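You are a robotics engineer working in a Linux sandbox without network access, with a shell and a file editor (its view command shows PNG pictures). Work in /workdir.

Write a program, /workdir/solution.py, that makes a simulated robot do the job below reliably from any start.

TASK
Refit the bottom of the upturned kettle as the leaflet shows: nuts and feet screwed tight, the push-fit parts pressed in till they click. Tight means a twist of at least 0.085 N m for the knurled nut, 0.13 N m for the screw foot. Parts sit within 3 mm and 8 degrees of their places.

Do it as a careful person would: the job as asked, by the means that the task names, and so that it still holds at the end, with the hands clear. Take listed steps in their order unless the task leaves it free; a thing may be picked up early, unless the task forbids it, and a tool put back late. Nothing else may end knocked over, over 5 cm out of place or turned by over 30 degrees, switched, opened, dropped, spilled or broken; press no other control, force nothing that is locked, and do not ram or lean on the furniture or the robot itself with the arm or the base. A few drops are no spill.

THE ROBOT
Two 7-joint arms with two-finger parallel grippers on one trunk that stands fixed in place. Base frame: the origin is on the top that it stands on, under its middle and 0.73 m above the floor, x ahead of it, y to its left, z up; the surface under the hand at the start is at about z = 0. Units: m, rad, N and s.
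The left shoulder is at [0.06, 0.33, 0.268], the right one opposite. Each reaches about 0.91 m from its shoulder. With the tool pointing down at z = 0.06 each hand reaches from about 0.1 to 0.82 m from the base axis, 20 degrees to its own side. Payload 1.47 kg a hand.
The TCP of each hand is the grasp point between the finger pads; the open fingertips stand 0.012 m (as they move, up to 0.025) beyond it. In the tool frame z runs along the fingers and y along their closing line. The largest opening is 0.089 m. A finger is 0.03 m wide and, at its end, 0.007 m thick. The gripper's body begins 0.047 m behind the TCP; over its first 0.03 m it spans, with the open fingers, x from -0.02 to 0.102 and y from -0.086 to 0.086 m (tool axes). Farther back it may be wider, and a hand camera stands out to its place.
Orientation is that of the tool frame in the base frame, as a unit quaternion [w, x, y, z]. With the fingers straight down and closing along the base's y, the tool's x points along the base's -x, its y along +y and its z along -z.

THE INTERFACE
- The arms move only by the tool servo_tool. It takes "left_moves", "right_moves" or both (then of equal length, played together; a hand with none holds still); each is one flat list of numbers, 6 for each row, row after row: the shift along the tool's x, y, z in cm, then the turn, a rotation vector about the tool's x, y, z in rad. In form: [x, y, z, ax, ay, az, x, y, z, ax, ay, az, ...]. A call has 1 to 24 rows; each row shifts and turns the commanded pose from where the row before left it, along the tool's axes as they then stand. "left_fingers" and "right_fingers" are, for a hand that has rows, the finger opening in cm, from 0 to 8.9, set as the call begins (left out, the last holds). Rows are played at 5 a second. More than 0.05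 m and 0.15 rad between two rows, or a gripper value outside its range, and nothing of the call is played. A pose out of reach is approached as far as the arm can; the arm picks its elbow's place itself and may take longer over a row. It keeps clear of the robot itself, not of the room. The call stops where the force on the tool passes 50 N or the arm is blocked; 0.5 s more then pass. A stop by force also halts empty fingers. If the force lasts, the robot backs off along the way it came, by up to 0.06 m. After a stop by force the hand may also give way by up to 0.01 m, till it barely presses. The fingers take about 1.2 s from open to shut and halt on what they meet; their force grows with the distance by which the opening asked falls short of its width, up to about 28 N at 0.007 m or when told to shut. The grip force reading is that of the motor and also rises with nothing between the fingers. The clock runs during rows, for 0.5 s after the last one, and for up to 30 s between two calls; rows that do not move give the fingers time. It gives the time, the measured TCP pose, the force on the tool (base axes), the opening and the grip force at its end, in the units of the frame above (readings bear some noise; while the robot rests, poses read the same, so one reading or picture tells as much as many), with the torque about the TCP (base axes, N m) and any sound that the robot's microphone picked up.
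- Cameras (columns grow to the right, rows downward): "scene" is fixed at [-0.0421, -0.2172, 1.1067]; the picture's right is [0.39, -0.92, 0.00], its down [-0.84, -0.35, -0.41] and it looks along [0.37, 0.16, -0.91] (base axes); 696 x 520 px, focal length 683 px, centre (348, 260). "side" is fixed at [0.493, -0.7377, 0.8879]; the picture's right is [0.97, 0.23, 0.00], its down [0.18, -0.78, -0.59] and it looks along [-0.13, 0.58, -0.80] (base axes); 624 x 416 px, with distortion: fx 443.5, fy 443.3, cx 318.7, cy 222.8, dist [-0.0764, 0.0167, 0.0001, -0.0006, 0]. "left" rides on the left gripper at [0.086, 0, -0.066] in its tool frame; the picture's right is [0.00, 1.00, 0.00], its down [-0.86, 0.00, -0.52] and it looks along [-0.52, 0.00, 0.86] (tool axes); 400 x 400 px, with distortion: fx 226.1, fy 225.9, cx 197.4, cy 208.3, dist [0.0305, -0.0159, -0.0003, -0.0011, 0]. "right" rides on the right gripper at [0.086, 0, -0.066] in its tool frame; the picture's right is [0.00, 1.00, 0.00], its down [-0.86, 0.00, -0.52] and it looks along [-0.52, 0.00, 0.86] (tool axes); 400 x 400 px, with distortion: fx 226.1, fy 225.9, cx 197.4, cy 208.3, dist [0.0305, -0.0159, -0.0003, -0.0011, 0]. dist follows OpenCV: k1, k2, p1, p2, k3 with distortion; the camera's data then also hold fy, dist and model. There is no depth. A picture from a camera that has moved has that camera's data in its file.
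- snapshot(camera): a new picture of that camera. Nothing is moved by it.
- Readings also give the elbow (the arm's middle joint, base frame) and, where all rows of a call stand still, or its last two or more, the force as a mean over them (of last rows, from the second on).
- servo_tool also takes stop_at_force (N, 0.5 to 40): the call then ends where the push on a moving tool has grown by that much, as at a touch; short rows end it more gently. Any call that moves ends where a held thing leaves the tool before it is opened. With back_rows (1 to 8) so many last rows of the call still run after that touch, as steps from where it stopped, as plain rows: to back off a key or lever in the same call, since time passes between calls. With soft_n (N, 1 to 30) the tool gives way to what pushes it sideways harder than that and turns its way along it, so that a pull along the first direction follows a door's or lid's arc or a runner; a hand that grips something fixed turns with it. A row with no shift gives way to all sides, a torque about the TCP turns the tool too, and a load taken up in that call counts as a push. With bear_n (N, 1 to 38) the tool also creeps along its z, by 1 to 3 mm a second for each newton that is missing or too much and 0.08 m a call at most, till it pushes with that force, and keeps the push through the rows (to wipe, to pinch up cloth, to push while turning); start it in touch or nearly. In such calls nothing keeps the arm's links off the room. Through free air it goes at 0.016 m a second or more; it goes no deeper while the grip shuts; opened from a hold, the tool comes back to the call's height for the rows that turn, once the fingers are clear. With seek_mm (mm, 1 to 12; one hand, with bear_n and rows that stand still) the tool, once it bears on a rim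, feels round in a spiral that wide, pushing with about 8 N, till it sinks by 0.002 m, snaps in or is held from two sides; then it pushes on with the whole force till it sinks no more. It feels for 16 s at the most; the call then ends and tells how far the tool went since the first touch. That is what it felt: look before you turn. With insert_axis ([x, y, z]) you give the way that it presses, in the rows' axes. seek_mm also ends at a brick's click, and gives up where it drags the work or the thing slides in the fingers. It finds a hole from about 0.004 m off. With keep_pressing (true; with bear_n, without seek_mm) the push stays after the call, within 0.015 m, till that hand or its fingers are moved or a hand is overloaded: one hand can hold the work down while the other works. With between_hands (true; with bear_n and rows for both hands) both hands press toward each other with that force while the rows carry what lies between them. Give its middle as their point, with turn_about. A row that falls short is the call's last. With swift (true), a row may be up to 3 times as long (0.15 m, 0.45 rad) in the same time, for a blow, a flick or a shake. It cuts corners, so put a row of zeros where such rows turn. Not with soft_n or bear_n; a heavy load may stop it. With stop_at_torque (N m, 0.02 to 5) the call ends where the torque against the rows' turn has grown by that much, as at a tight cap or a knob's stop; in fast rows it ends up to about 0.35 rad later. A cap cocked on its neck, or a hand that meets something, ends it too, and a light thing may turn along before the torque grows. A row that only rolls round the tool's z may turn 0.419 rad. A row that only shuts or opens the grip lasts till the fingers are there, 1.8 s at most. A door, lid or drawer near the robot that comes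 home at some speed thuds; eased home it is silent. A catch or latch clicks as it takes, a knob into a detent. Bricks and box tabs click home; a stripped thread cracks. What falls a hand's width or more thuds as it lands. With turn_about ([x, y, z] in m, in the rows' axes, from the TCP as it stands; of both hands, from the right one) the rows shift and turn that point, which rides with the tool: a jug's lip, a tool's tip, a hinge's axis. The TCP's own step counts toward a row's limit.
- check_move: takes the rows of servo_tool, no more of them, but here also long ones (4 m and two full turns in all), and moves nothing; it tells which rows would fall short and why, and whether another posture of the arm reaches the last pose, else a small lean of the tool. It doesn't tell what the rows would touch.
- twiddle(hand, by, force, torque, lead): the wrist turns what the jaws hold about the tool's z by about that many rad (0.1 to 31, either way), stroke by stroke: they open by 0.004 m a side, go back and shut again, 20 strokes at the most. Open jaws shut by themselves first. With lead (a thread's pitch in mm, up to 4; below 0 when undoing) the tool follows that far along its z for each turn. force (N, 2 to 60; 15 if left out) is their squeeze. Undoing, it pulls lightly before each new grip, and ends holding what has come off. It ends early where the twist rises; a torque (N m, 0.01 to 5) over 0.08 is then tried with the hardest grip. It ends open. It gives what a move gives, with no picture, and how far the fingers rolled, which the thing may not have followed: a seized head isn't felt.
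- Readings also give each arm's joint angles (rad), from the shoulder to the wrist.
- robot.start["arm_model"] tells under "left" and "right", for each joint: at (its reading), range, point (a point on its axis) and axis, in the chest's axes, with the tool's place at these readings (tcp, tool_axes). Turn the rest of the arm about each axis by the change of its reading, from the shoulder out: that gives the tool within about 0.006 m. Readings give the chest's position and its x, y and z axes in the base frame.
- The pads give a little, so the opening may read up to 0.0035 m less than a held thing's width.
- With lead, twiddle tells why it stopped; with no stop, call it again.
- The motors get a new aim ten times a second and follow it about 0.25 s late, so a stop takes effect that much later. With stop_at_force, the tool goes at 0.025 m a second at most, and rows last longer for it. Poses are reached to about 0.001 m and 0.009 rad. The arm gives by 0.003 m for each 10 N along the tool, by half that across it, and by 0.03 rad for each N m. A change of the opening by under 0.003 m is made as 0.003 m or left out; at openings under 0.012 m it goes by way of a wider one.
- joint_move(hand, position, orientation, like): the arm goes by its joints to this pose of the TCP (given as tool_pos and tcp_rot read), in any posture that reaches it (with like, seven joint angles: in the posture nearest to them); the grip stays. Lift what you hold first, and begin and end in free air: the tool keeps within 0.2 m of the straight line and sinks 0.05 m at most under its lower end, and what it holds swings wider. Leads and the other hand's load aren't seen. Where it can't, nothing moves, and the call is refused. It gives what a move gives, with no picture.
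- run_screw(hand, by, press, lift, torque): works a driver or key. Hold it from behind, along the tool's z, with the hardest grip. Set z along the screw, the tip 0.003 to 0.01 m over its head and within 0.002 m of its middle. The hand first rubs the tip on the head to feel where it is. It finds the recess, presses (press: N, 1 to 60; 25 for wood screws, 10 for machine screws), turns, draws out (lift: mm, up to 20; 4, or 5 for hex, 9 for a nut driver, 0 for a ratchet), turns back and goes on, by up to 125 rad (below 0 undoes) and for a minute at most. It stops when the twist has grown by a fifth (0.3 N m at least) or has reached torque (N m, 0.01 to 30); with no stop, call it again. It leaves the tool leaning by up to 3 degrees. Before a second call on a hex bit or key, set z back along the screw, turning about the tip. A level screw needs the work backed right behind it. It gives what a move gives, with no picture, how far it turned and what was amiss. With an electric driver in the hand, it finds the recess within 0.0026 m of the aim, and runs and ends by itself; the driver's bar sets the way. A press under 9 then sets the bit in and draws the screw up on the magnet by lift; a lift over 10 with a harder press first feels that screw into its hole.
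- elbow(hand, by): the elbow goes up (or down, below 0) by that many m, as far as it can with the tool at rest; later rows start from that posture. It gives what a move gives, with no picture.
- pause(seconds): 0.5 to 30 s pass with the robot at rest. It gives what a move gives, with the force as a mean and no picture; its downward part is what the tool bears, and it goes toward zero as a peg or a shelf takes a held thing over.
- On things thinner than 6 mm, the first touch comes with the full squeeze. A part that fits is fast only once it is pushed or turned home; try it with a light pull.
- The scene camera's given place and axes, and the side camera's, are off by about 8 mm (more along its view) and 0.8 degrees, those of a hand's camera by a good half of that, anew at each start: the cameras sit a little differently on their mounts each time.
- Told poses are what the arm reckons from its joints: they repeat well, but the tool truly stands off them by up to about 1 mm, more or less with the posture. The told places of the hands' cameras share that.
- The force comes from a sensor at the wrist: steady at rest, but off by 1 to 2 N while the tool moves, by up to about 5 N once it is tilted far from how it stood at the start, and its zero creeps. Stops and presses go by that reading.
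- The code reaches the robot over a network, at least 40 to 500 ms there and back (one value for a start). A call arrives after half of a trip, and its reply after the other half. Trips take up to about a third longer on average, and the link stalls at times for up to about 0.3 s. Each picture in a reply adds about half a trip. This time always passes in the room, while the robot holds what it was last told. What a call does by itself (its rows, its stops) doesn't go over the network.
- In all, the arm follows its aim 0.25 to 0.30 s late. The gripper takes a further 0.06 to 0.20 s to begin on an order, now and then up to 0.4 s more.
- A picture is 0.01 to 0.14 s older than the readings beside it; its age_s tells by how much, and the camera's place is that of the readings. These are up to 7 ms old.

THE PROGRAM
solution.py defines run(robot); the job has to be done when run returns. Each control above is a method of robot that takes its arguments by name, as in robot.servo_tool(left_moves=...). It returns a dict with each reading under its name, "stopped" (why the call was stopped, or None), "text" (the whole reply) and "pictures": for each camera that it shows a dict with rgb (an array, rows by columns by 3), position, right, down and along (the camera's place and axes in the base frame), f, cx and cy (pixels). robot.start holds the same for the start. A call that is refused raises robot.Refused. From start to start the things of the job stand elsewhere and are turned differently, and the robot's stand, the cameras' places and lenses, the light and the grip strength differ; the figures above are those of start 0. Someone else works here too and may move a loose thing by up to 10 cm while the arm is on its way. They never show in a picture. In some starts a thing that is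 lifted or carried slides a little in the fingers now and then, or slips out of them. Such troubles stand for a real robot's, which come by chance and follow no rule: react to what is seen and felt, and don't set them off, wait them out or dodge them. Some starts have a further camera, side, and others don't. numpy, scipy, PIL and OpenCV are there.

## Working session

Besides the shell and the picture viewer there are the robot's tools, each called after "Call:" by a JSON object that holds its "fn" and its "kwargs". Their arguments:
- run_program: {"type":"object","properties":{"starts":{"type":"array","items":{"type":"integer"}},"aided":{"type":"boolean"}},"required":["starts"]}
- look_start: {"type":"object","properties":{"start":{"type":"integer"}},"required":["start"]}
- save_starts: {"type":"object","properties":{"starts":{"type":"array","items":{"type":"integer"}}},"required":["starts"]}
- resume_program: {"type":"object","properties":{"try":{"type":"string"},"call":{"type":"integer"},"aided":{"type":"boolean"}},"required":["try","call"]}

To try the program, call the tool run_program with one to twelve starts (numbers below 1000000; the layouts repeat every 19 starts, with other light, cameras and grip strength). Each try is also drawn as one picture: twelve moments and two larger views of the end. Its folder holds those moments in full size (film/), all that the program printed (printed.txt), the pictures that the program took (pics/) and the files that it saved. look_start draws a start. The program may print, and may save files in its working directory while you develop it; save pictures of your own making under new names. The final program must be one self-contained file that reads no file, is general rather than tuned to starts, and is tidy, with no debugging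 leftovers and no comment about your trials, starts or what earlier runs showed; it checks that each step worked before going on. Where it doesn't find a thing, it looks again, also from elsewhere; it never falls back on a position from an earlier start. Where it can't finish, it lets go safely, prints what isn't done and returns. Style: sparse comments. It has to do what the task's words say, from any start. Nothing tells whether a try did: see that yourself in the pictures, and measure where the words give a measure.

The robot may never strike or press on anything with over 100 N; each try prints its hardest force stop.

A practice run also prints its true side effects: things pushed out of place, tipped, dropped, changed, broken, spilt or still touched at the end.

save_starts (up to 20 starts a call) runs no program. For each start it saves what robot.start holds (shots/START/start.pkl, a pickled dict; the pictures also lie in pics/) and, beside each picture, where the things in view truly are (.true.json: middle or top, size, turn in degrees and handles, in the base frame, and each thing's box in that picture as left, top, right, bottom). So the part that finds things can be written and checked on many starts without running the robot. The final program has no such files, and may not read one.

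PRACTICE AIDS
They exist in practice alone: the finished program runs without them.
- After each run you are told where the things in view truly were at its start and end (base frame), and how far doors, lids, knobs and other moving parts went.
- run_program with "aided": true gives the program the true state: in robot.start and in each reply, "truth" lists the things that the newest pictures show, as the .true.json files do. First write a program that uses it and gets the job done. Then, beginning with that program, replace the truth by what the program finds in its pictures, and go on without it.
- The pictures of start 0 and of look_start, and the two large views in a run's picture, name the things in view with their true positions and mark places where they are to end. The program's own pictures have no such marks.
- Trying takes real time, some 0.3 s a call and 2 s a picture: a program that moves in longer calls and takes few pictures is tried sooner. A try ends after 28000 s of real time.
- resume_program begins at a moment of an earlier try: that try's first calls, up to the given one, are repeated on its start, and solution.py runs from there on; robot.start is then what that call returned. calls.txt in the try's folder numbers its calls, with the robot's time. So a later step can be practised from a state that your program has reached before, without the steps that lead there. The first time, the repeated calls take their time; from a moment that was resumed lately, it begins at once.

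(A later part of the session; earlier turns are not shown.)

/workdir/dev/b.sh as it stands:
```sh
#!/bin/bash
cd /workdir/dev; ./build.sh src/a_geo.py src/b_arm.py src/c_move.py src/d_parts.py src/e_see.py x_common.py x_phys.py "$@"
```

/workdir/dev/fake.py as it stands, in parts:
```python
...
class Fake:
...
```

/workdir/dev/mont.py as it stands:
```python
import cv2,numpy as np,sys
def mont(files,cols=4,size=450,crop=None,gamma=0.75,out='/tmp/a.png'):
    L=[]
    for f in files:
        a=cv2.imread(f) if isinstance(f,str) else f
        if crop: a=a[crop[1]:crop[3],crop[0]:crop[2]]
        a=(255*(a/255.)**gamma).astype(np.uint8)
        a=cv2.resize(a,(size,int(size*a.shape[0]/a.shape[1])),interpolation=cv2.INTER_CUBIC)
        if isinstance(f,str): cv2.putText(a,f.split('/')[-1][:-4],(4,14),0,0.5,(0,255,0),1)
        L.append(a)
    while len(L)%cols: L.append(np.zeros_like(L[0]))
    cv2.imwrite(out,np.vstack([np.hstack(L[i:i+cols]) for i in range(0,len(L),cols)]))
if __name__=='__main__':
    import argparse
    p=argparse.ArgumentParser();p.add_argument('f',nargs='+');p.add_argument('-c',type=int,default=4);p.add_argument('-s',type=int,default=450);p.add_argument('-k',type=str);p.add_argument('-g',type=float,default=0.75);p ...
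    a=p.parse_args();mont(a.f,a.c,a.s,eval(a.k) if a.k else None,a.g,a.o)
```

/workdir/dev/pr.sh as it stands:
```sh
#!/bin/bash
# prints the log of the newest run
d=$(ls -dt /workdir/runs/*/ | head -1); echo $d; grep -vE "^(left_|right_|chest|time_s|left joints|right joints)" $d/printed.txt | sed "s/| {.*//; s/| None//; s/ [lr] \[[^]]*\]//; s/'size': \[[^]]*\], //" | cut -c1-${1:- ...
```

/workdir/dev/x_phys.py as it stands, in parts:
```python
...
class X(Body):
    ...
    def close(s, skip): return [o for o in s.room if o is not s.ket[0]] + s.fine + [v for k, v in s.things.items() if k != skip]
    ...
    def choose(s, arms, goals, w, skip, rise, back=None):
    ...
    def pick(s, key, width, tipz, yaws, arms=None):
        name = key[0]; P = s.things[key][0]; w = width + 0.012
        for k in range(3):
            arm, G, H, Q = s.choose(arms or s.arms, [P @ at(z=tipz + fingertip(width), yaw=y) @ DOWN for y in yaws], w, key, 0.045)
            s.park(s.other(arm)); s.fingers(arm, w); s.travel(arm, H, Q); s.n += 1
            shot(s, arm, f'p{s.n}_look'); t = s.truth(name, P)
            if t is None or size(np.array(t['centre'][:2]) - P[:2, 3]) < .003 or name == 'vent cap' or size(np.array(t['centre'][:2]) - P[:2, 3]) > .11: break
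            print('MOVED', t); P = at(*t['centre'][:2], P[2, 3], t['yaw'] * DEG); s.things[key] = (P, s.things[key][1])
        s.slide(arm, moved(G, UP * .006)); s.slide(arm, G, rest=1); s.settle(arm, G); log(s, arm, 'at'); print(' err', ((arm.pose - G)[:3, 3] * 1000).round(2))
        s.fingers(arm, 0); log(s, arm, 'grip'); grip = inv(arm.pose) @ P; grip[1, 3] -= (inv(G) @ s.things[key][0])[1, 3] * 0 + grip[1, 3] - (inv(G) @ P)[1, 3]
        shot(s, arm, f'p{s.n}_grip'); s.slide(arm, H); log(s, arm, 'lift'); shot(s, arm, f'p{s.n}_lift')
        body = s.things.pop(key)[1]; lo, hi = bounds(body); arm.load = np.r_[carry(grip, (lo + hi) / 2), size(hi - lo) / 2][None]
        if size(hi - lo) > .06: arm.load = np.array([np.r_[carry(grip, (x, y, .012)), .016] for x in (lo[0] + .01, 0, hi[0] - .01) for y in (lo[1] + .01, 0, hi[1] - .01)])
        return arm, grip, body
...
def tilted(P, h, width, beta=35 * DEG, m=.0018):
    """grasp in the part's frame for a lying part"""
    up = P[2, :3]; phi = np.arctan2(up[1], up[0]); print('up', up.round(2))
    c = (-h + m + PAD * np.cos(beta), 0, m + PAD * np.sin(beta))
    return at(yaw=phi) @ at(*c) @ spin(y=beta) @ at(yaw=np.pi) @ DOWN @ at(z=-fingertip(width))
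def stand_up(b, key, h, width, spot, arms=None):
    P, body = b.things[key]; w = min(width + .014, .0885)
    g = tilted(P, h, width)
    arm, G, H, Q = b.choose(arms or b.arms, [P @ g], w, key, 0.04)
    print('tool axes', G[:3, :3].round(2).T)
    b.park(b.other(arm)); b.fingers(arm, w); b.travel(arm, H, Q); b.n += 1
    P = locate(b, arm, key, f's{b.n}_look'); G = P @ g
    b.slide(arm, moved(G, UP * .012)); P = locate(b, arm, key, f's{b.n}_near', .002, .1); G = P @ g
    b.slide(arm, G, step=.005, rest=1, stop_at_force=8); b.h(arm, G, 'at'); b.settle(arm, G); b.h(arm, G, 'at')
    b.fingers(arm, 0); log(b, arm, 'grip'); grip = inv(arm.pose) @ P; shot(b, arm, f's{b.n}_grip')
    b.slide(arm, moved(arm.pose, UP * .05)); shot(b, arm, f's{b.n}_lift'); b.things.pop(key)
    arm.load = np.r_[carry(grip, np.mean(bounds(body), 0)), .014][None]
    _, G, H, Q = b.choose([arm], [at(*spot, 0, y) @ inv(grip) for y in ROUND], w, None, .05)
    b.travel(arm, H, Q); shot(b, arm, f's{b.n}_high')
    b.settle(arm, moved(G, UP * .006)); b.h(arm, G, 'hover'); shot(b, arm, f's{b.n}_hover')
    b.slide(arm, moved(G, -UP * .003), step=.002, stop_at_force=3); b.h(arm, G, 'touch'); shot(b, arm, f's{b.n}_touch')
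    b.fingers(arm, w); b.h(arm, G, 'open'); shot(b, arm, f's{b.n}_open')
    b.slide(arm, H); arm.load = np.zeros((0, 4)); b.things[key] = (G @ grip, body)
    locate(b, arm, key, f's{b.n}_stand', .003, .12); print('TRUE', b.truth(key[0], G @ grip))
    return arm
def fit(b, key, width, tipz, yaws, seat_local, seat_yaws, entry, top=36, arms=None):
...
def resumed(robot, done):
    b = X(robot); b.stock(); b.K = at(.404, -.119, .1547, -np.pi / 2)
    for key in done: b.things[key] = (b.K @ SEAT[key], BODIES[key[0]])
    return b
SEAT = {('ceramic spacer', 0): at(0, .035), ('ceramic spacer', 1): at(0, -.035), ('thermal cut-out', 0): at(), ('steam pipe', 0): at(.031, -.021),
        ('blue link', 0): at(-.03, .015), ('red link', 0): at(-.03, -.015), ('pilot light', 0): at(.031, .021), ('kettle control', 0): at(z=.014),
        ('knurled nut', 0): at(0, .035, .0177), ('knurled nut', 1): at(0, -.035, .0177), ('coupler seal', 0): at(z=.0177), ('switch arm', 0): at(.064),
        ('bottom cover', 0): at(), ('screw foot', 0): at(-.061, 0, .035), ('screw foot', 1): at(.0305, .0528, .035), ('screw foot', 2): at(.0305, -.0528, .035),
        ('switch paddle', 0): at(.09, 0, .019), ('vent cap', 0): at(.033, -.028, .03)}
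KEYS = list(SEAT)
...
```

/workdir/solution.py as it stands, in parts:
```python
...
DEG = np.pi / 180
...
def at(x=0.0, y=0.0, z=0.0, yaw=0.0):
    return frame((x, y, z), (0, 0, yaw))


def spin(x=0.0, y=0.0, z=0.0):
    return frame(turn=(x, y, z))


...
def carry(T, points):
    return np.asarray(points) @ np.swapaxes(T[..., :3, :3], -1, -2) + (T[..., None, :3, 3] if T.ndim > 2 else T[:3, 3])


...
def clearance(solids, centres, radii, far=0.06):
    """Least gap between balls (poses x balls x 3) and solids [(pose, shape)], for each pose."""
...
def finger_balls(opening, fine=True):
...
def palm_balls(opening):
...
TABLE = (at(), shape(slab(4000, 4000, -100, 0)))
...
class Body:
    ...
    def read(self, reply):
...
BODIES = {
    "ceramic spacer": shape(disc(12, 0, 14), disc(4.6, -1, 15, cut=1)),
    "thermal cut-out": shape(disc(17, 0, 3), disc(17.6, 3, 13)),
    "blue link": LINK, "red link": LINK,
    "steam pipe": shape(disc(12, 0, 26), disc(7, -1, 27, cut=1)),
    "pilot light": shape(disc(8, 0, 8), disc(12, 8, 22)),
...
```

Call:
{"fn": "resume_program", "kwargs": {"try": "023_start0", "call": 1207, "aided": true}}

```text
start 0: the program ran to its end; ended at 1206 s after 22 calls; force stops 0; side effects: none; picture: runs/024_start0/film.png
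truly, at the start (base frame, m): thermal cut-out middle [0.341, 0.034, 0.007], turned 96.0 degrees; kettle control middle [0.505, 0.136, 0.015], turned -36.0 degrees; ceramic spacer middle [0.23, 0.23, 0.007], turned 144.0 degrees; ceramic spacer middle [0.296, -0.007, 0.007], turned 106.0 degrees; steam pipe middle [0.4, 0.036, 0.013], turned -5.0 degrees; coupler seal middle [0.18, -0.408, 0.006], turned -16.0 degrees; bottom cover middle [0.434, -0.388, 0.022], turned 106.0 degrees; knurled nut middle [0.601, -0.087, 0.006], turned -82.0 degrees; knurled nut middle [0.229, 0.173, 0.006], turned 2.0 degrees; red link middle [0.459, 0.261, 0.006], turned 6.0 degrees; blue link middle [0.329, 0.298, 0.006], turned 57.0 degrees; pilot light middle [0.111, -0.103, 0.006], turned 177.0 degrees; switch arm middle [0.394, 0.155, 0.005], turned -126.0 degrees; switch paddle middle [0.14, 0.134, 0.006], turned 155.0 degrees; screw foot middle [0.442, 0.061, 0.007], turned 136.0 degrees; screw foot middle [0.546, -0.153, 0.007], turned -35.0 degrees
truly, at the end (base frame, m): kettle control middle [0.405, -0.121, 0.182], turned -90.0 degrees; steam pipe middle [0.384, -0.152, 0.167], turned -22.0 degrees; coupler seal middle [0.405, -0.121, 0.177], turned -143.0 degrees; bottom cover middle [0.434, -0.388, 0.022], turned 106.0 degrees; knurled nut middle [0.37, -0.122, 0.177], turned -17.0 degrees; knurled nut middle [0.229, 0.173, 0.006], turned 2.0 degrees; red link middle [0.39, -0.092, 0.166], turned -89.0 degrees; blue link middle [0.42, -0.092, 0.166], turned -90.0 degrees; pilot light middle [0.425, -0.153, 0.166], turned -44.0 degrees; switch arm middle [0.394, 0.155, 0.005], turned -126.0 degrees; switch paddle middle [0.14, 0.134, 0.006], turned 155.0 degrees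; screw foot middle [0.442, 0.061, 0.007], turned 136.0 degrees; screw foot middle [0.546, -0.153, 0.007], turned -35.0 degrees; screw foot middle [0.257, -0.121, 0.007], turned 26.0 degrees; vent cap middle [0.285, -0.068, 0.007], turned 108.0 degrees; parts holder middle [0.279, 0.124, 0.008], turned -92.0 degrees
873]}
press d=[-0.9  1.9 -0.4] 1186.6 l [ 404.4 -120.2  207.6] w 24.8 g 1.9 F [-2.1  2.6 19.1] M [0.12 0.16 0.01] | None | {"left joints allow a turn about the tool's z of": [5.585, -0.873]}
press d=[-0.8  1.8 -0.5] 1187.5 l [ 404.5 -120.3  207.5] w 25.2 g 2.6 F [-2.8  4.  23.7] M [ 0.16  0.29 -0.02] | None | {"left joints allow a turn about the tool's z of": [5.585, -0.873]}
press d=[-0.9  1.9 -0.6] 1188.4 l [ 404.4 -120.2  207.4] w 25.5 g 4.2 F [-3.7  4.5 29. ] M [ 0.17  0.27 -0.04] | None | {"left joints allow a turn about the tool's z of": [5.585, -0.873]}
press d=[-1.   1.7 -0.7] 1189.2 l [ 404.3 -120.4  207.3] w 25.9 g 5.4 F [-4.   4.4 32.9] M [ 0.18  0.3  -0.04] | None | {"left joints allow a turn about the tool's z of": [5.585, -0.873]}
press d=[-1.2  1.8 -0.8] 1190.0 l [ 404.1 -120.3  207.2] w 25.9 g 5.5 F [-3.8  3.3 33.8] M [ 0.15  0.22 -0.03] | None | {"left joints allow a turn about the tool's z of": [5.585, -0.873]}
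press d=[-1.3  1.7 -0.8] 1190.8 l [ 404.  -120.4  207.2] w 25.9 g 5.6 F [-4.2  3.6 34.9] M [ 0.17  0.19 -0.03] | None | {"left joints allow a turn about the tool's z of": [5.585, -0.873]}
{'name': 'coupler seal', 'centre': [0.405, -0.121, 0.177], 'size': [0.031, 0.031, 0.011], 'yaw': -143.0, 'tilt': 0, 'foot_top_z': [0.172, 0.183]}
ease d=[-1.1  1.6 -0.4] 1191.8 l [ 404.2 -120.5  207.6] w 24.8 g 2.1 F [-0.5 -1.1 15.7] M [0.   0.06 0.02] | None | {"left joints allow a turn about the tool's z of": [5.585, -0.873]}
ease d=[-1.   1.6 -0.2] 1192.7 l [ 404.3 -120.5  207.8] w 24.4 g 1.4 F [ 0.9 -2.9  7.4] M [-0.03 -0.01  0.07] | None | {"left joints allow a turn about the tool's z of": [5.585, -0.873]}
ease d=[-1.   2.   0.2] 1193.5 l [ 404.3 -120.1  208.2] w 24.1 g 0.2 F [ 0.9 -2.6  4. ] M [-0.03 -0.07  0.06] | None | {"left joints allow a turn about the tool's z of": [5.585, -0.873]}
ease d=[-0.8  1.8  0.2] 1195.0 l [ 404.5 -120.3  208.2] w 24.1 g 0.1 F [ 0.2 -0.7  0.9] M [ 0.04 -0.01  0.04] | stopped in row 1 (left hand): the held thing left the tool; the commanded pose is now the measured one | {"left joints allow a turn about the tool's z of": [5.585, -0.873]}
{'name': 'coupler seal', 'centre': [0.405, -0.121, 0.177], 'size': [0.031, 0.031, 0.011], 'yaw': -143.0, 'tilt': 0, 'foot_top_z': [0.172, 0.183]}
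1 0 0.85999143
1 3.141592653589793 0.52372986
-1 0 0.49374375
-1 3.141592653589793 0.6051101
[[-0.5937  0.     -0.8047  0.4042]
 [-0.8047 -0.      0.5937  0.1471]
 [ 0.      1.      0.      0.005 ]
 [ 0.      0.      0.      1.    ]]
```

```bash
cd /workdir; dev/pr.sh; cd runs/024_start0; tail -1 calls.txt; python3 ../../dev/mont.py seal_done.png arm0.png -c 2 -s 700
```

```text
/workdir/runs/024_start0/
press d=[-1.   1.9  3.8] 1184.1 w 24.4 g 0.6 F [ 0.6 -1.1  9.6] M [-0.05 -0.03  0.05]  
press d=[-0.9  2.  -0.1] 1185.0 w 24.1 g 0.0 F [-0.2 -0.3  9.2] M [0.01 0.05 0.04]  
press d=[-0.7  1.9 -0.3] 1185.8 w 24.4 g 1.5 F [-1.6  1.2 13.8] M [0.08 0.14 0.03]  
press d=[-0.9  1.9 -0.4] 1186.6 w 24.8 g 1.9 F [-2.1  2.6 19.1] M [0.12 0.16 0.01]  
press d=[-0.8  1.8 -0.5] 1187.5 w 25.2 g 2.6 F [-2.8  4.  23.7] M [ 0.16  0.29 -0.02]  
press d=[-0.9  1.9 -0.6] 1188.4 w 25.5 g 4.2 F [-3.7  4.5 29. ] M [ 0.17  0.27 -0.04]  
press d=[-1.   1.7 -0.7] 1189.2 w 25.9 g 5.4 F [-4.   4.4 32.9] M [ 0.18  0.3  -0.04]  
press d=[-1.2  1.8 -0.8] 1190.0 w 25.9 g 5.5 F [-3.8  3.3 33.8] M [ 0.15  0.22 -0.03]  
press d=[-1.3  1.7 -0.8] 1190.8 w 25.9 g 5.6 F [-4.2  3.6 34.9] M [ 0.17  0.19 -0.03]  
{'name': 'coupler seal', 'centre': [0.405, -0.121, 0.177], 'yaw': -143.0, 'tilt': 0, 'foot_top_z': [0.172, 0.183]}
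ease d=[-1.1  1.6 -0.4] 1191.8 w 24.8 g 2.1 F [-0.5 -1.1 15.7] M [0.   0.06 0.02]  
ease d=[-1.   1.6 -0.2] 1192.7 w 24.4 g 1.4 F [ 0.9 -2.9  7.4] M [-0.03 -0.01  0.07]  
ease d=[-1.   2.   0.2] 1193.5 w 24.1 g 0.2 F [ 0.9 -2.6  4. ] M [-0.03 -0.07  0.06]  
ease d=[-0.8  1.8  0.2] 1195.0 w 24.1 g 0.1 F [ 0.2 -0.7  0.9] M [ 0.04 -0.01  0.04] | stopped in row 1 (left hand): the held thing left the tool; the commanded pose is n
{'name': 'coupler seal', 'centre': [0.405, -0.121, 0.177], 'yaw': -143.0, 'tilt': 0, 'foot_top_z': [0.172, 0.183]}
1 0 0.85999143
1 3.141592653589793 0.52372986
-1 0 0.49374375
-1 3.141592653589793 0.6051101
[[-0.5937  0.     -0.8047  0.4042]
 [-0.8047 -0.      0.5937  0.1471]
 [ 0.      1.      0.      0.005 ]
 [ 0.      0.      0.      1.    ]]
1229 1206.1 s snapshot
```

View /tmp/a.png

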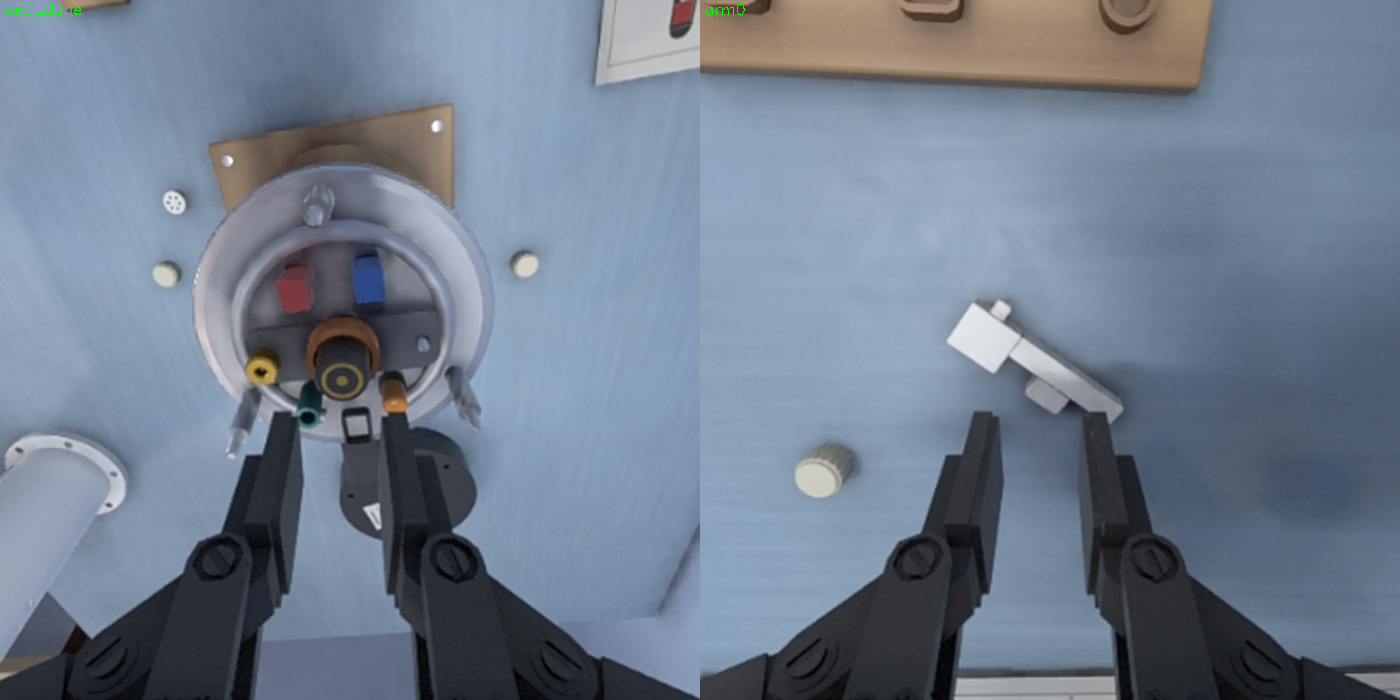

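```bash
cd /workdir/dev; sed -i 's/def stand_up(b, key, h, width, spot, arms=None):/def stand_up(b, key, h, width, spot, arms=None, beta=35 * DEG):/; s/g = tilted(P, h, width)$/g = tilted(P, h, width, beta)/' x_phys.py
cat > x12.py <<'E'
DONE = KEYS[:8] + [('knurled nut', 1), ('coupler seal', 0)]
def run(robot):
    b = resumed(robot, DONE); arm = b.arms[0]; key = ('switch arm', 0); body = BODIES[key[0]]
    b.K = at(.4053, -.1221, .1547, -90.6 * DEG)
    b.things[key] = (at(.4042, .1471, .005, np.arctan2(-.8047, -.5937)) @ spin(x=np.pi / 2), body)
    stand_up(b, key, .005, .072, (.40, .14), beta=32 * DEG)
E
./b.sh x12.py; cat > /tmp/t.py <<'E'
import sys;sys.path.insert(0,'/workdir/dev')
from fake import *
S={};exec(open('/workdir/solution.py').read(),S);globals().update(S)
f=Fake(S,0);b=resumed(f,DONE);key=('switch arm',0)
P=at(.4042, .1471, .005, np.arctan2(-.8047, -.5937)) @ spin(x=np.pi / 2)
for beta in (25,28,32,35,40):
    g=tilted(P,.005,.072,beta*DEG);G=(P@g)[None]
    for w in (.072,.084):
        B=np.vstack([finger_balls(w),palm_balls(w)]);c=carry(G,B[:,:3])
        print(beta,w,'table',clearance([TABLE],c,B[:,3]).round(4),clearance([TABLE],c[:,-40:],B[-40:,3]).round(4),'things',clearance(b.close(key),c,B[:,3]).round(4))
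    try: b.choose(b.arms,G,.084,key,.04)
    except Trouble as e: print(e)
E
python3 /tmp/t.py
```

```text
940 /workdir/solution.py
up [0. 1. 0.]
25 0.072 table [0.0021] [0.006] things [-0.0068]
25 0.084 table [0.0038] [0.006] things [-0.0068]
choose left inf gap -10.8
no grasp
up [0. 1. 0.]
28 0.072 table [0.0022] [0.0119] things [-0.0014]
28 0.084 table [0.004] [0.0119] things [-0.0014]
choose left inf gap -5.4
no grasp
up [0. 1. 0.]
32 0.072 table [0.0022] [0.0197] things [0.0061]
32 0.084 table [0.0043] [0.0197] things [0.0061]
choose right 3.05 gap 2.1
up [0. 1. 0.]
35 0.072 table [0.0022] [0.0218] things [0.0117]
35 0.084 table [0.0044] [0.0218] things [0.0117]
choose right 1.07 gap 7.7
up [0. 1. 0.]
40 0.072 table [0.0022] [0.0242] things [0.0208]
40 0.084 table [0.0047] [0.0242] things [0.0208]
choose right 0.4 gap 16.8
```

```bash
cd /workdir/dev; cat > x12.py <<'E'
DONE = KEYS[:8] + [('knurled nut', 1), ('coupler seal', 0)]
def run(robot):
    b = resumed(robot, DONE); arm = b.arms[0]; key = ('switch arm', 0); body = BODIES[key[0]]
    b.K = at(.4053, -.1221, .1547, -90.6 * DEG)
    b.things[key] = (at(.4042, .1471, .005, np.arctan2(-.8047, -.5937)) @ spin(x=np.pi / 2), body)
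    stand_up(b, key, .005, .072, (.38, .20), beta=33 * DEG)
E
./b.sh x12.py
```

```text
940 /workdir/solution.py
```

Call:
{"fn": "resume_program", "kwargs": {"try": "024_start0", "call": 1229, "aided": true}}

```text
start 0: the program ran to its end; ended at 1243 s after 33 calls; force stops 0; side effects: none; picture: runs/025_start0/film.png
truly, at the start (base frame, m): thermal cut-out middle [0.341, 0.034, 0.007], turned 96.0 degrees; kettle control middle [0.505, 0.136, 0.015], turned -36.0 degrees; ceramic spacer middle [0.23, 0.23, 0.007], turned 144.0 degrees; ceramic spacer middle [0.296, -0.007, 0.007], turned 106.0 degrees; steam pipe middle [0.4, 0.036, 0.013], turned -5.0 degrees; coupler seal middle [0.18, -0.408, 0.006], turned -16.0 degrees; bottom cover middle [0.434, -0.388, 0.022], turned 106.0 degrees; knurled nut middle [0.601, -0.087, 0.006], turned -82.0 degrees; knurled nut middle [0.229, 0.173, 0.006], turned 2.0 degrees; red link middle [0.459, 0.261, 0.006], turned 6.0 degrees; blue link middle [0.329, 0.298, 0.006], turned 57.0 degrees; pilot light middle [0.111, -0.103, 0.006], turned 177.0 degrees; switch arm middle [0.394, 0.155, 0.005], turned -126.0 degrees; switch paddle middle [0.14, 0.134, 0.006], turned 155.0 degrees; screw foot middle [0.442, 0.061, 0.007], turned 136.0 degrees; screw foot middle [0.546, -0.153, 0.007], turned -35.0 degrees
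truly, at the end (base frame, m): kettle control middle [0.405, -0.121, 0.182], turned -90.0 degrees; steam pipe middle [0.384, -0.152, 0.167], turned -22.0 degrees; coupler seal middle [0.405, -0.121, 0.177], turned -143.0 degrees; bottom cover middle [0.434, -0.388, 0.022], turned 106.0 degrees; knurled nut middle [0.37, -0.122, 0.177], turned -17.0 degrees; knurled nut middle [0.229, 0.173, 0.006], turned 2.0 degrees; blue link middle [0.42, -0.092, 0.166], turned -90.0 degrees; pilot light middle [0.425, -0.153, 0.166], turned -44.0 degrees; switch arm middle [0.38, 0.2, 0.013], turned -105.0 degrees; switch paddle middle [0.14, 0.134, 0.006], turned 155.0 degrees; screw foot middle [0.442, 0.061, 0.007], turned 136.0 degrees; screw foot middle [0.546, -0.153, 0.007], turned -35.0 degrees; screw foot middle [0.257, -0.121, 0.007], turned 26.0 degrees; vent cap middle [0.285, -0.068, 0.007], turned 108.0 degrees; parts holder middle [0.279, 0.124, 0.008], turned -92.0 degrees; leaflet middle [0.67, 0.174, 0.133], turned -88.0 degrees
up [0. 1. 0.]
choose right 2.14 gap 4.0
tool axes [[ 0.44 -0.32  0.84]
 [-0.59 -0.8  -0.  ]
 [ 0.67 -0.5  -0.54]]
locate ('switch arm', 0) [394.1 154.3   5. ] moved 0.2 turn [-0. -0.  0.] agree 0.87
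locate ('switch arm', 0) [394.2 154.3   5. ] moved 0.1 turn [-0.  0.  0.] agree 0.78
at d=[ 0.3 -0.   0.1] 1220.0 r [384.2 161.8  24.6] w 85.8 g 0.1 F [-0.1 -0.5 -0.9] M [-0.03 -0.07  0.05] | None | {"right joints allow a turn about the tool's z of": [0.873, -5.411]}
at d=[ 0.3 -0.   0.1] 1220.0 r [384.2 161.8  24.6] w 85.8 g 0.1 F [-0.1 -0.5 -0.9] M [-0.03 -0.07  0.05] | None | {"right joints allow a turn about the tool's z of": [0.873, -5.411]}
grip 1221.9 r [384.2 161.8  24.8] w 72.2 g 27.5 F [ 0.1 -0.4 -0.8] M [-0.05 -0.05  0.02] | None | {"right joints allow a turn about the tool's z of": [0.873, -5.411]}
choose right 0.22 gap 45.8
hover d=[ 0.3 -0.1  6.1] 1232.9 r [399.5 194.9  31.1] w 72.2 g 27.0 F [-0.1 -0.3 -0.5] M [ 0.04  0.03 -0.05] | None | {"right joints allow a turn about the tool's z of": [2.269, -4.538]}
touch d=[0.5 0.6 0.2] 1236.0 r [399.7 195.6  25.2] w 72.2 g 27.4 F [-0.2 -0.2  0.2] M [ 0.02  0.06 -0.06] | stopped in row 5 (right hand): the force on the tool changed by as much as was asked; the commanded pose now lies on the row's line, as far along as the tool got | {"right joints allow a turn about the tool's z of": [2.269, -4.538]}
open d=[0.  0.3 0.1] 1238.5 r [399.2 195.3  25.1] w 85.8 g 0.1 F [-0.1 -0.3 -0.4] M [ 0.03  0.04 -0.04] | None | {"right joints allow a turn about the tool's z of": [2.269, -4.538]}
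locate ('switch arm', 0) [380.  200.1  12.5] moved 0.1 turn [-0.  -0.  -0.3] agree 0.81
TRUE {'name': 'switch arm', 'centre': [0.38, 0.2, 0.013], 'size': [0.072, 0.01, 0.025], 'yaw': -105.0, 'tilt': 0, 'foot_top_z': [0.0, 0.025]}
```

```bash
cd /workdir; dev/pr.sh; cd runs/025_start0; tail -1 calls.txt; python3 ../../dev/mont.py s1_look.png s1_near.png s1_grip.png s1_lift.png s1_high.png s1_hover.png s1_open.png s1_stand.png -c 4 -s 450
```

```text
/workdir/runs/025_start0/
up [0. 1. 0.]
choose right 2.14 gap 4.0
tool axes [[ 0.44 -0.32  0.84]
 [-0.59 -0.8  -0.  ]
 [ 0.67 -0.5  -0.54]]
locate ('switch arm', 0) [394.1 154.3   5. ] moved 0.2 turn [-0. -0.  0.] agree 0.87
locate ('switch arm', 0) [394.2 154.3   5. ] moved 0.1 turn [-0.  0.  0.] agree 0.78
at d=[ 0.3 -0.   0.1] 1220.0 w 85.8 g 0.1 F [-0.1 -0.5 -0.9] M [-0.03 -0.07  0.05]  
at d=[ 0.3 -0.   0.1] 1220.0 w 85.8 g 0.1 F [-0.1 -0.5 -0.9] M [-0.03 -0.07  0.05]  
grip 1221.9 w 72.2 g 27.5 F [ 0.1 -0.4 -0.8] M [-0.05 -0.05  0.02]  
choose right 0.22 gap 45.8
hover d=[ 0.3 -0.1  6.1] 1232.9 w 72.2 g 27.0 F [-0.1 -0.3 -0.5] M [ 0.04  0.03 -0.05]  
touch d=[0.5 0.6 0.2] 1236.0 w 72.2 g 27.4 F [-0.2 -0.2  0.2] M [ 0.02  0.06 -0.06] | stopped in row 5 (right hand): the force on the tool changed by as much as was asked
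open d=[0.  0.3 0.1] 1238.5 w 85.8 g 0.1 F [-0.1 -0.3 -0.4] M [ 0.03  0.04 -0.04]  
locate ('switch arm', 0) [380.  200.1  12.5] moved 0.1 turn [-0.  -0.  -0.3] agree 0.81
TRUE {'name': 'switch arm', 'centre': [0.38, 0.2, 0.013], 'yaw': -105.0, 'tilt': 0, 'foot_top_z': [0.0, 0.025]}
1262 1242.5 s snapshot
```

View /tmp/a.png

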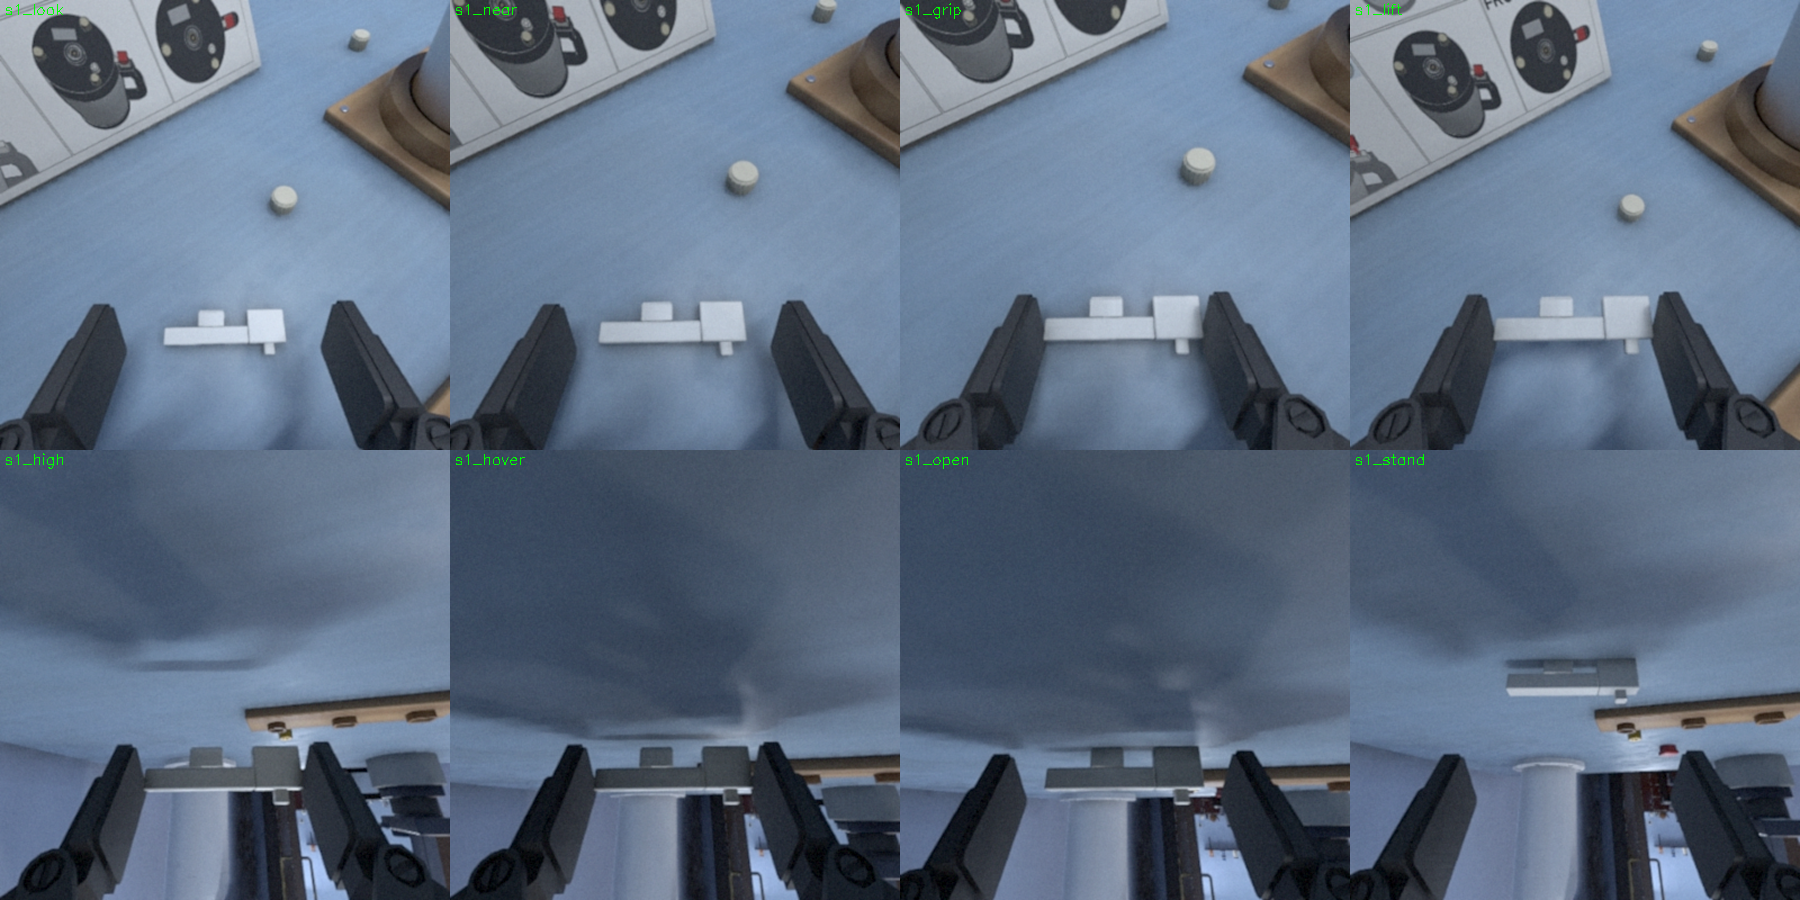

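```bash
cd /workdir/dev; sed -i 's/\[P @ at(z=tipz + fingertip(width), yaw=y) @ DOWN for y in yaws\]/[P @ at(x=-.008 * (name == "switch arm"), z=tipz + fingertip(width), yaw=y) @ DOWN for y in yaws]/' x_phys.py
cat > x12.py <<'E'
DONE = KEYS[:8] + [('knurled nut', 1), ('coupler seal', 0)]
def run(robot):
    b = resumed(robot, DONE); arm = b.arms[1]; key = ('switch arm', 0); body = BODIES[key[0]]
    b.K = at(.4053, -.1221, .1547, -90.6 * DEG)
    b.things[key] = (at(.380, .2001, 0, -105.3 * DEG), body)
    fit(b, key, .010, .009, [0, np.pi], SEAT[key], [0], .007, top=34)
E
./b.sh x12.py
```

```text
940 /workdir/solution.py
```

Call:
{"fn": "resume_program", "kwargs": {"try": "025_start0", "call": 1262, "aided": true}}

```text
start 0: the program ran to its end; ended at 1284 s after 44 calls; force stops 0; side effects: none; picture: runs/026_start0/film.png
truly, at the start (base frame, m): thermal cut-out middle [0.341, 0.034, 0.007], turned 96.0 degrees; kettle control middle [0.505, 0.136, 0.015], turned -36.0 degrees; ceramic spacer middle [0.23, 0.23, 0.007], turned 144.0 degrees; ceramic spacer middle [0.296, -0.007, 0.007], turned 106.0 degrees; steam pipe middle [0.4, 0.036, 0.013], turned -5.0 degrees; coupler seal middle [0.18, -0.408, 0.006], turned -16.0 degrees; bottom cover middle [0.434, -0.388, 0.022], turned 106.0 degrees; knurled nut middle [0.601, -0.087, 0.006], turned -82.0 degrees; knurled nut middle [0.229, 0.173, 0.006], turned 2.0 degrees; red link middle [0.459, 0.261, 0.006], turned 6.0 degrees; blue link middle [0.329, 0.298, 0.006], turned 57.0 degrees; pilot light middle [0.111, -0.103, 0.006], turned 177.0 degrees; switch arm middle [0.394, 0.155, 0.005], turned -126.0 degrees; switch paddle middle [0.14, 0.134, 0.006], turned 155.0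 degrees; screw foot middle [0.442, 0.061, 0.007], turned 136.0 degrees; screw foot middle [0.546, -0.153, 0.007], turned -35.0 degrees
truly, at the end (base frame, m): kettle control middle [0.405, -0.121, 0.182], turned -90.0 degrees; steam pipe middle [0.384, -0.152, 0.167], turned -22.0 degrees; coupler seal middle [0.405, -0.121, 0.177], turned -143.0 degrees; bottom cover middle [0.434, -0.388, 0.022], turned 106.0 degrees; knurled nut middle [0.37, -0.122, 0.177], turned -17.0 degrees; knurled nut middle [0.229, 0.173, 0.006], turned 2.0 degrees; red link middle [0.39, -0.092, 0.166], turned -89.0 degrees; blue link middle [0.42, -0.092, 0.166], turned -90.0 degrees; pilot light middle [0.426, -0.153, 0.166], turned -44.0 degrees; switch arm middle [0.405, -0.186, 0.167], turned -90.0 degrees; switch paddle middle [0.14, 0.134, 0.006], turned 155.0 degrees; screw foot middle [0.442, 0.061, 0.007], turned 136.0 degrees; screw foot middle [0.546, -0.153, 0.007], turned -35.0 degrees; screw foot middle [0.257, -0.121, 0.007], turned 26.0 degrees; vent cap middle [0.285, -0.068, 0.007], turned 108.0 degrees; kettle body middle [0.405, -0.144, 0.106], turned -90.0 degrees
choose right 0.13 gap 52.9
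at 1254.7 r [382.3 207.5  33.8] w 22.6 g 0.0 F [-0.1 -0.5 -0.5] M [ 0.06  0.01 -0.01] | None | {"right joints allow a turn about the tool's z of": [3.84, -3.142]}
 err [ 0.19 -0.32 -0.02]
grip 1255.9 r [382.3 207.6  33.8] w 10.0 g 27.9 F [-0.1 -0.5 -0.4] M [ 0.06  0.01 -0.01] | None | {"right joints allow a turn about the tool's z of": [3.84, -3.142]}
lift 1258.4 r [381.6 207.5  78.1] w 10.0 g 27.5 F [-0.1 -0.2 -0.7] M [ 0.02  0.   -0.01] | None | {"right joints allow a turn about the tool's z of": [3.665, -3.142]}
choose right 1.64 gap 2.3
hover 1267.6 r [ 404.3 -178.2  203.4] w 10.0 g 27.5 F [ 0.  -0.4 -0.5] M [ 0.04  0.03 -0.01] | None | {"right joints allow a turn about the tool's z of": [4.363, -1.92]}
kettle [ 404.6 -122.   154.7] -90.3 0.45
hover d=[ 0.1 -0.5  9.2] 1273.8 r [ 404.5 -178.7  197.7] w 10.0 g 28.2 F [-0.1 -0.2 -0.7] M [ 0.02  0.01 -0.01] | None | {"right joints allow a turn about the tool's z of": [4.363, -1.92]}
down d=[ 0.2 -0.4  0.9] 1276.8 r [ 404.6 -178.6  189.4] w 10.0 g 27.8 F [ 0.  -0.1  0.1] M [ 0.03  0.07 -0.01] | stopped in row 4 (right hand): the force on the tool changed by as much as was asked; the commanded pose now lies on the row's line, as far along as the tool got | {"right joints allow a turn about the tool's z of": [4.363, -1.92]}
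press d=[ 0.  -0.2 -0.3] 1277.6 r [ 404.4 -178.4  188.2] w 10.0 g 27.8 F [-0.7 -0.6  5. ] M [ 0.02  0.21 -0.01] | None | {"right joints allow a turn about the tool's z of": [4.363, -1.92], 'heard': 'snap'}
   HEARD snap
{'name': 'switch arm', 'centre': [0.405, -0.186, 0.167], 'size': [0.072, 0.01, 0.025], 'yaw': -90.0, 'tilt': 0, 'foot_top_z': [0.154, 0.179]}
ease d=[ 0.1 -0.2 -0.3] 1279.9 r [ 404.5 -178.4  188.2] w 10.0 g 27.6 F [ 0.4 -0.1 -0.1] M [0.06 0.04 0.  ] | None | {"right joints allow a turn about the tool's z of": [4.363, -1.92]}
TRUE {'name': 'switch arm', 'centre': [0.405, -0.186, 0.167], 'size': [0.072, 0.01, 0.025], 'yaw': -90.0, 'tilt': 0, 'foot_top_z': [0.154, 0.179]} seat [ 0.4043 -0.186   0.1547]
```

```bash
cd /workdir; dev/pr.sh; cd runs/026_start0; tail -1 calls.txt; python3 ../../dev/mont.py p1_look.png p1_grip.png p1_high.png p1_hover2.png p1_pressed.png p1_done.png -c 3 -s 550
```

```text
/workdir/runs/026_start0/
choose right 0.13 gap 52.9
at 1254.7 w 22.6 g 0.0 F [-0.1 -0.5 -0.5] M [ 0.06  0.01 -0.01]  
 err [ 0.19 -0.32 -0.02]
grip 1255.9 w 10.0 g 27.9 F [-0.1 -0.5 -0.4] M [ 0.06  0.01 -0.01]  
lift 1258.4 w 10.0 g 27.5 F [-0.1 -0.2 -0.7] M [ 0.02  0.   -0.01]  
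choose right 1.64 gap 2.3
hover 1267.6 w 10.0 g 27.5 F [ 0.  -0.4 -0.5] M [ 0.04  0.03 -0.01]  
kettle [ 404.6 -122.   154.7] -90.3 0.45
hover d=[ 0.1 -0.5  9.2] 1273.8 w 10.0 g 28.2 F [-0.1 -0.2 -0.7] M [ 0.02  0.01 -0.01]  
down d=[ 0.2 -0.4  0.9] 1276.8 w 10.0 g 27.8 F [ 0.  -0.1  0.1] M [ 0.03  0.07 -0.01] | stopped in row 4 (right hand): the force on the tool changed by as much as was ask
press d=[ 0.  -0.2 -0.3] 1277.6 w 10.0 g 27.8 F [-0.7 -0.6  5. ] M [ 0.02  0.21 -0.01]  
   HEARD snap
{'name': 'switch arm', 'centre': [0.405, -0.186, 0.167], 'yaw': -90.0, 'tilt': 0, 'foot_top_z': [0.154, 0.179]}
ease d=[ 0.1 -0.2 -0.3] 1279.9 w 10.0 g 27.6 F [ 0.4 -0.1 -0.1] M [0.06 0.04 0.  ]  
TRUE {'name': 'switch arm', 'centre': [0.405, -0.186, 0.167], 'yaw': -90.0, 'tilt': 0, 'foot_top_z': [0.154, 0.179]} seat [ 0.4043 -0.186   0.1547]
1306 1284.2 s snapshot
```

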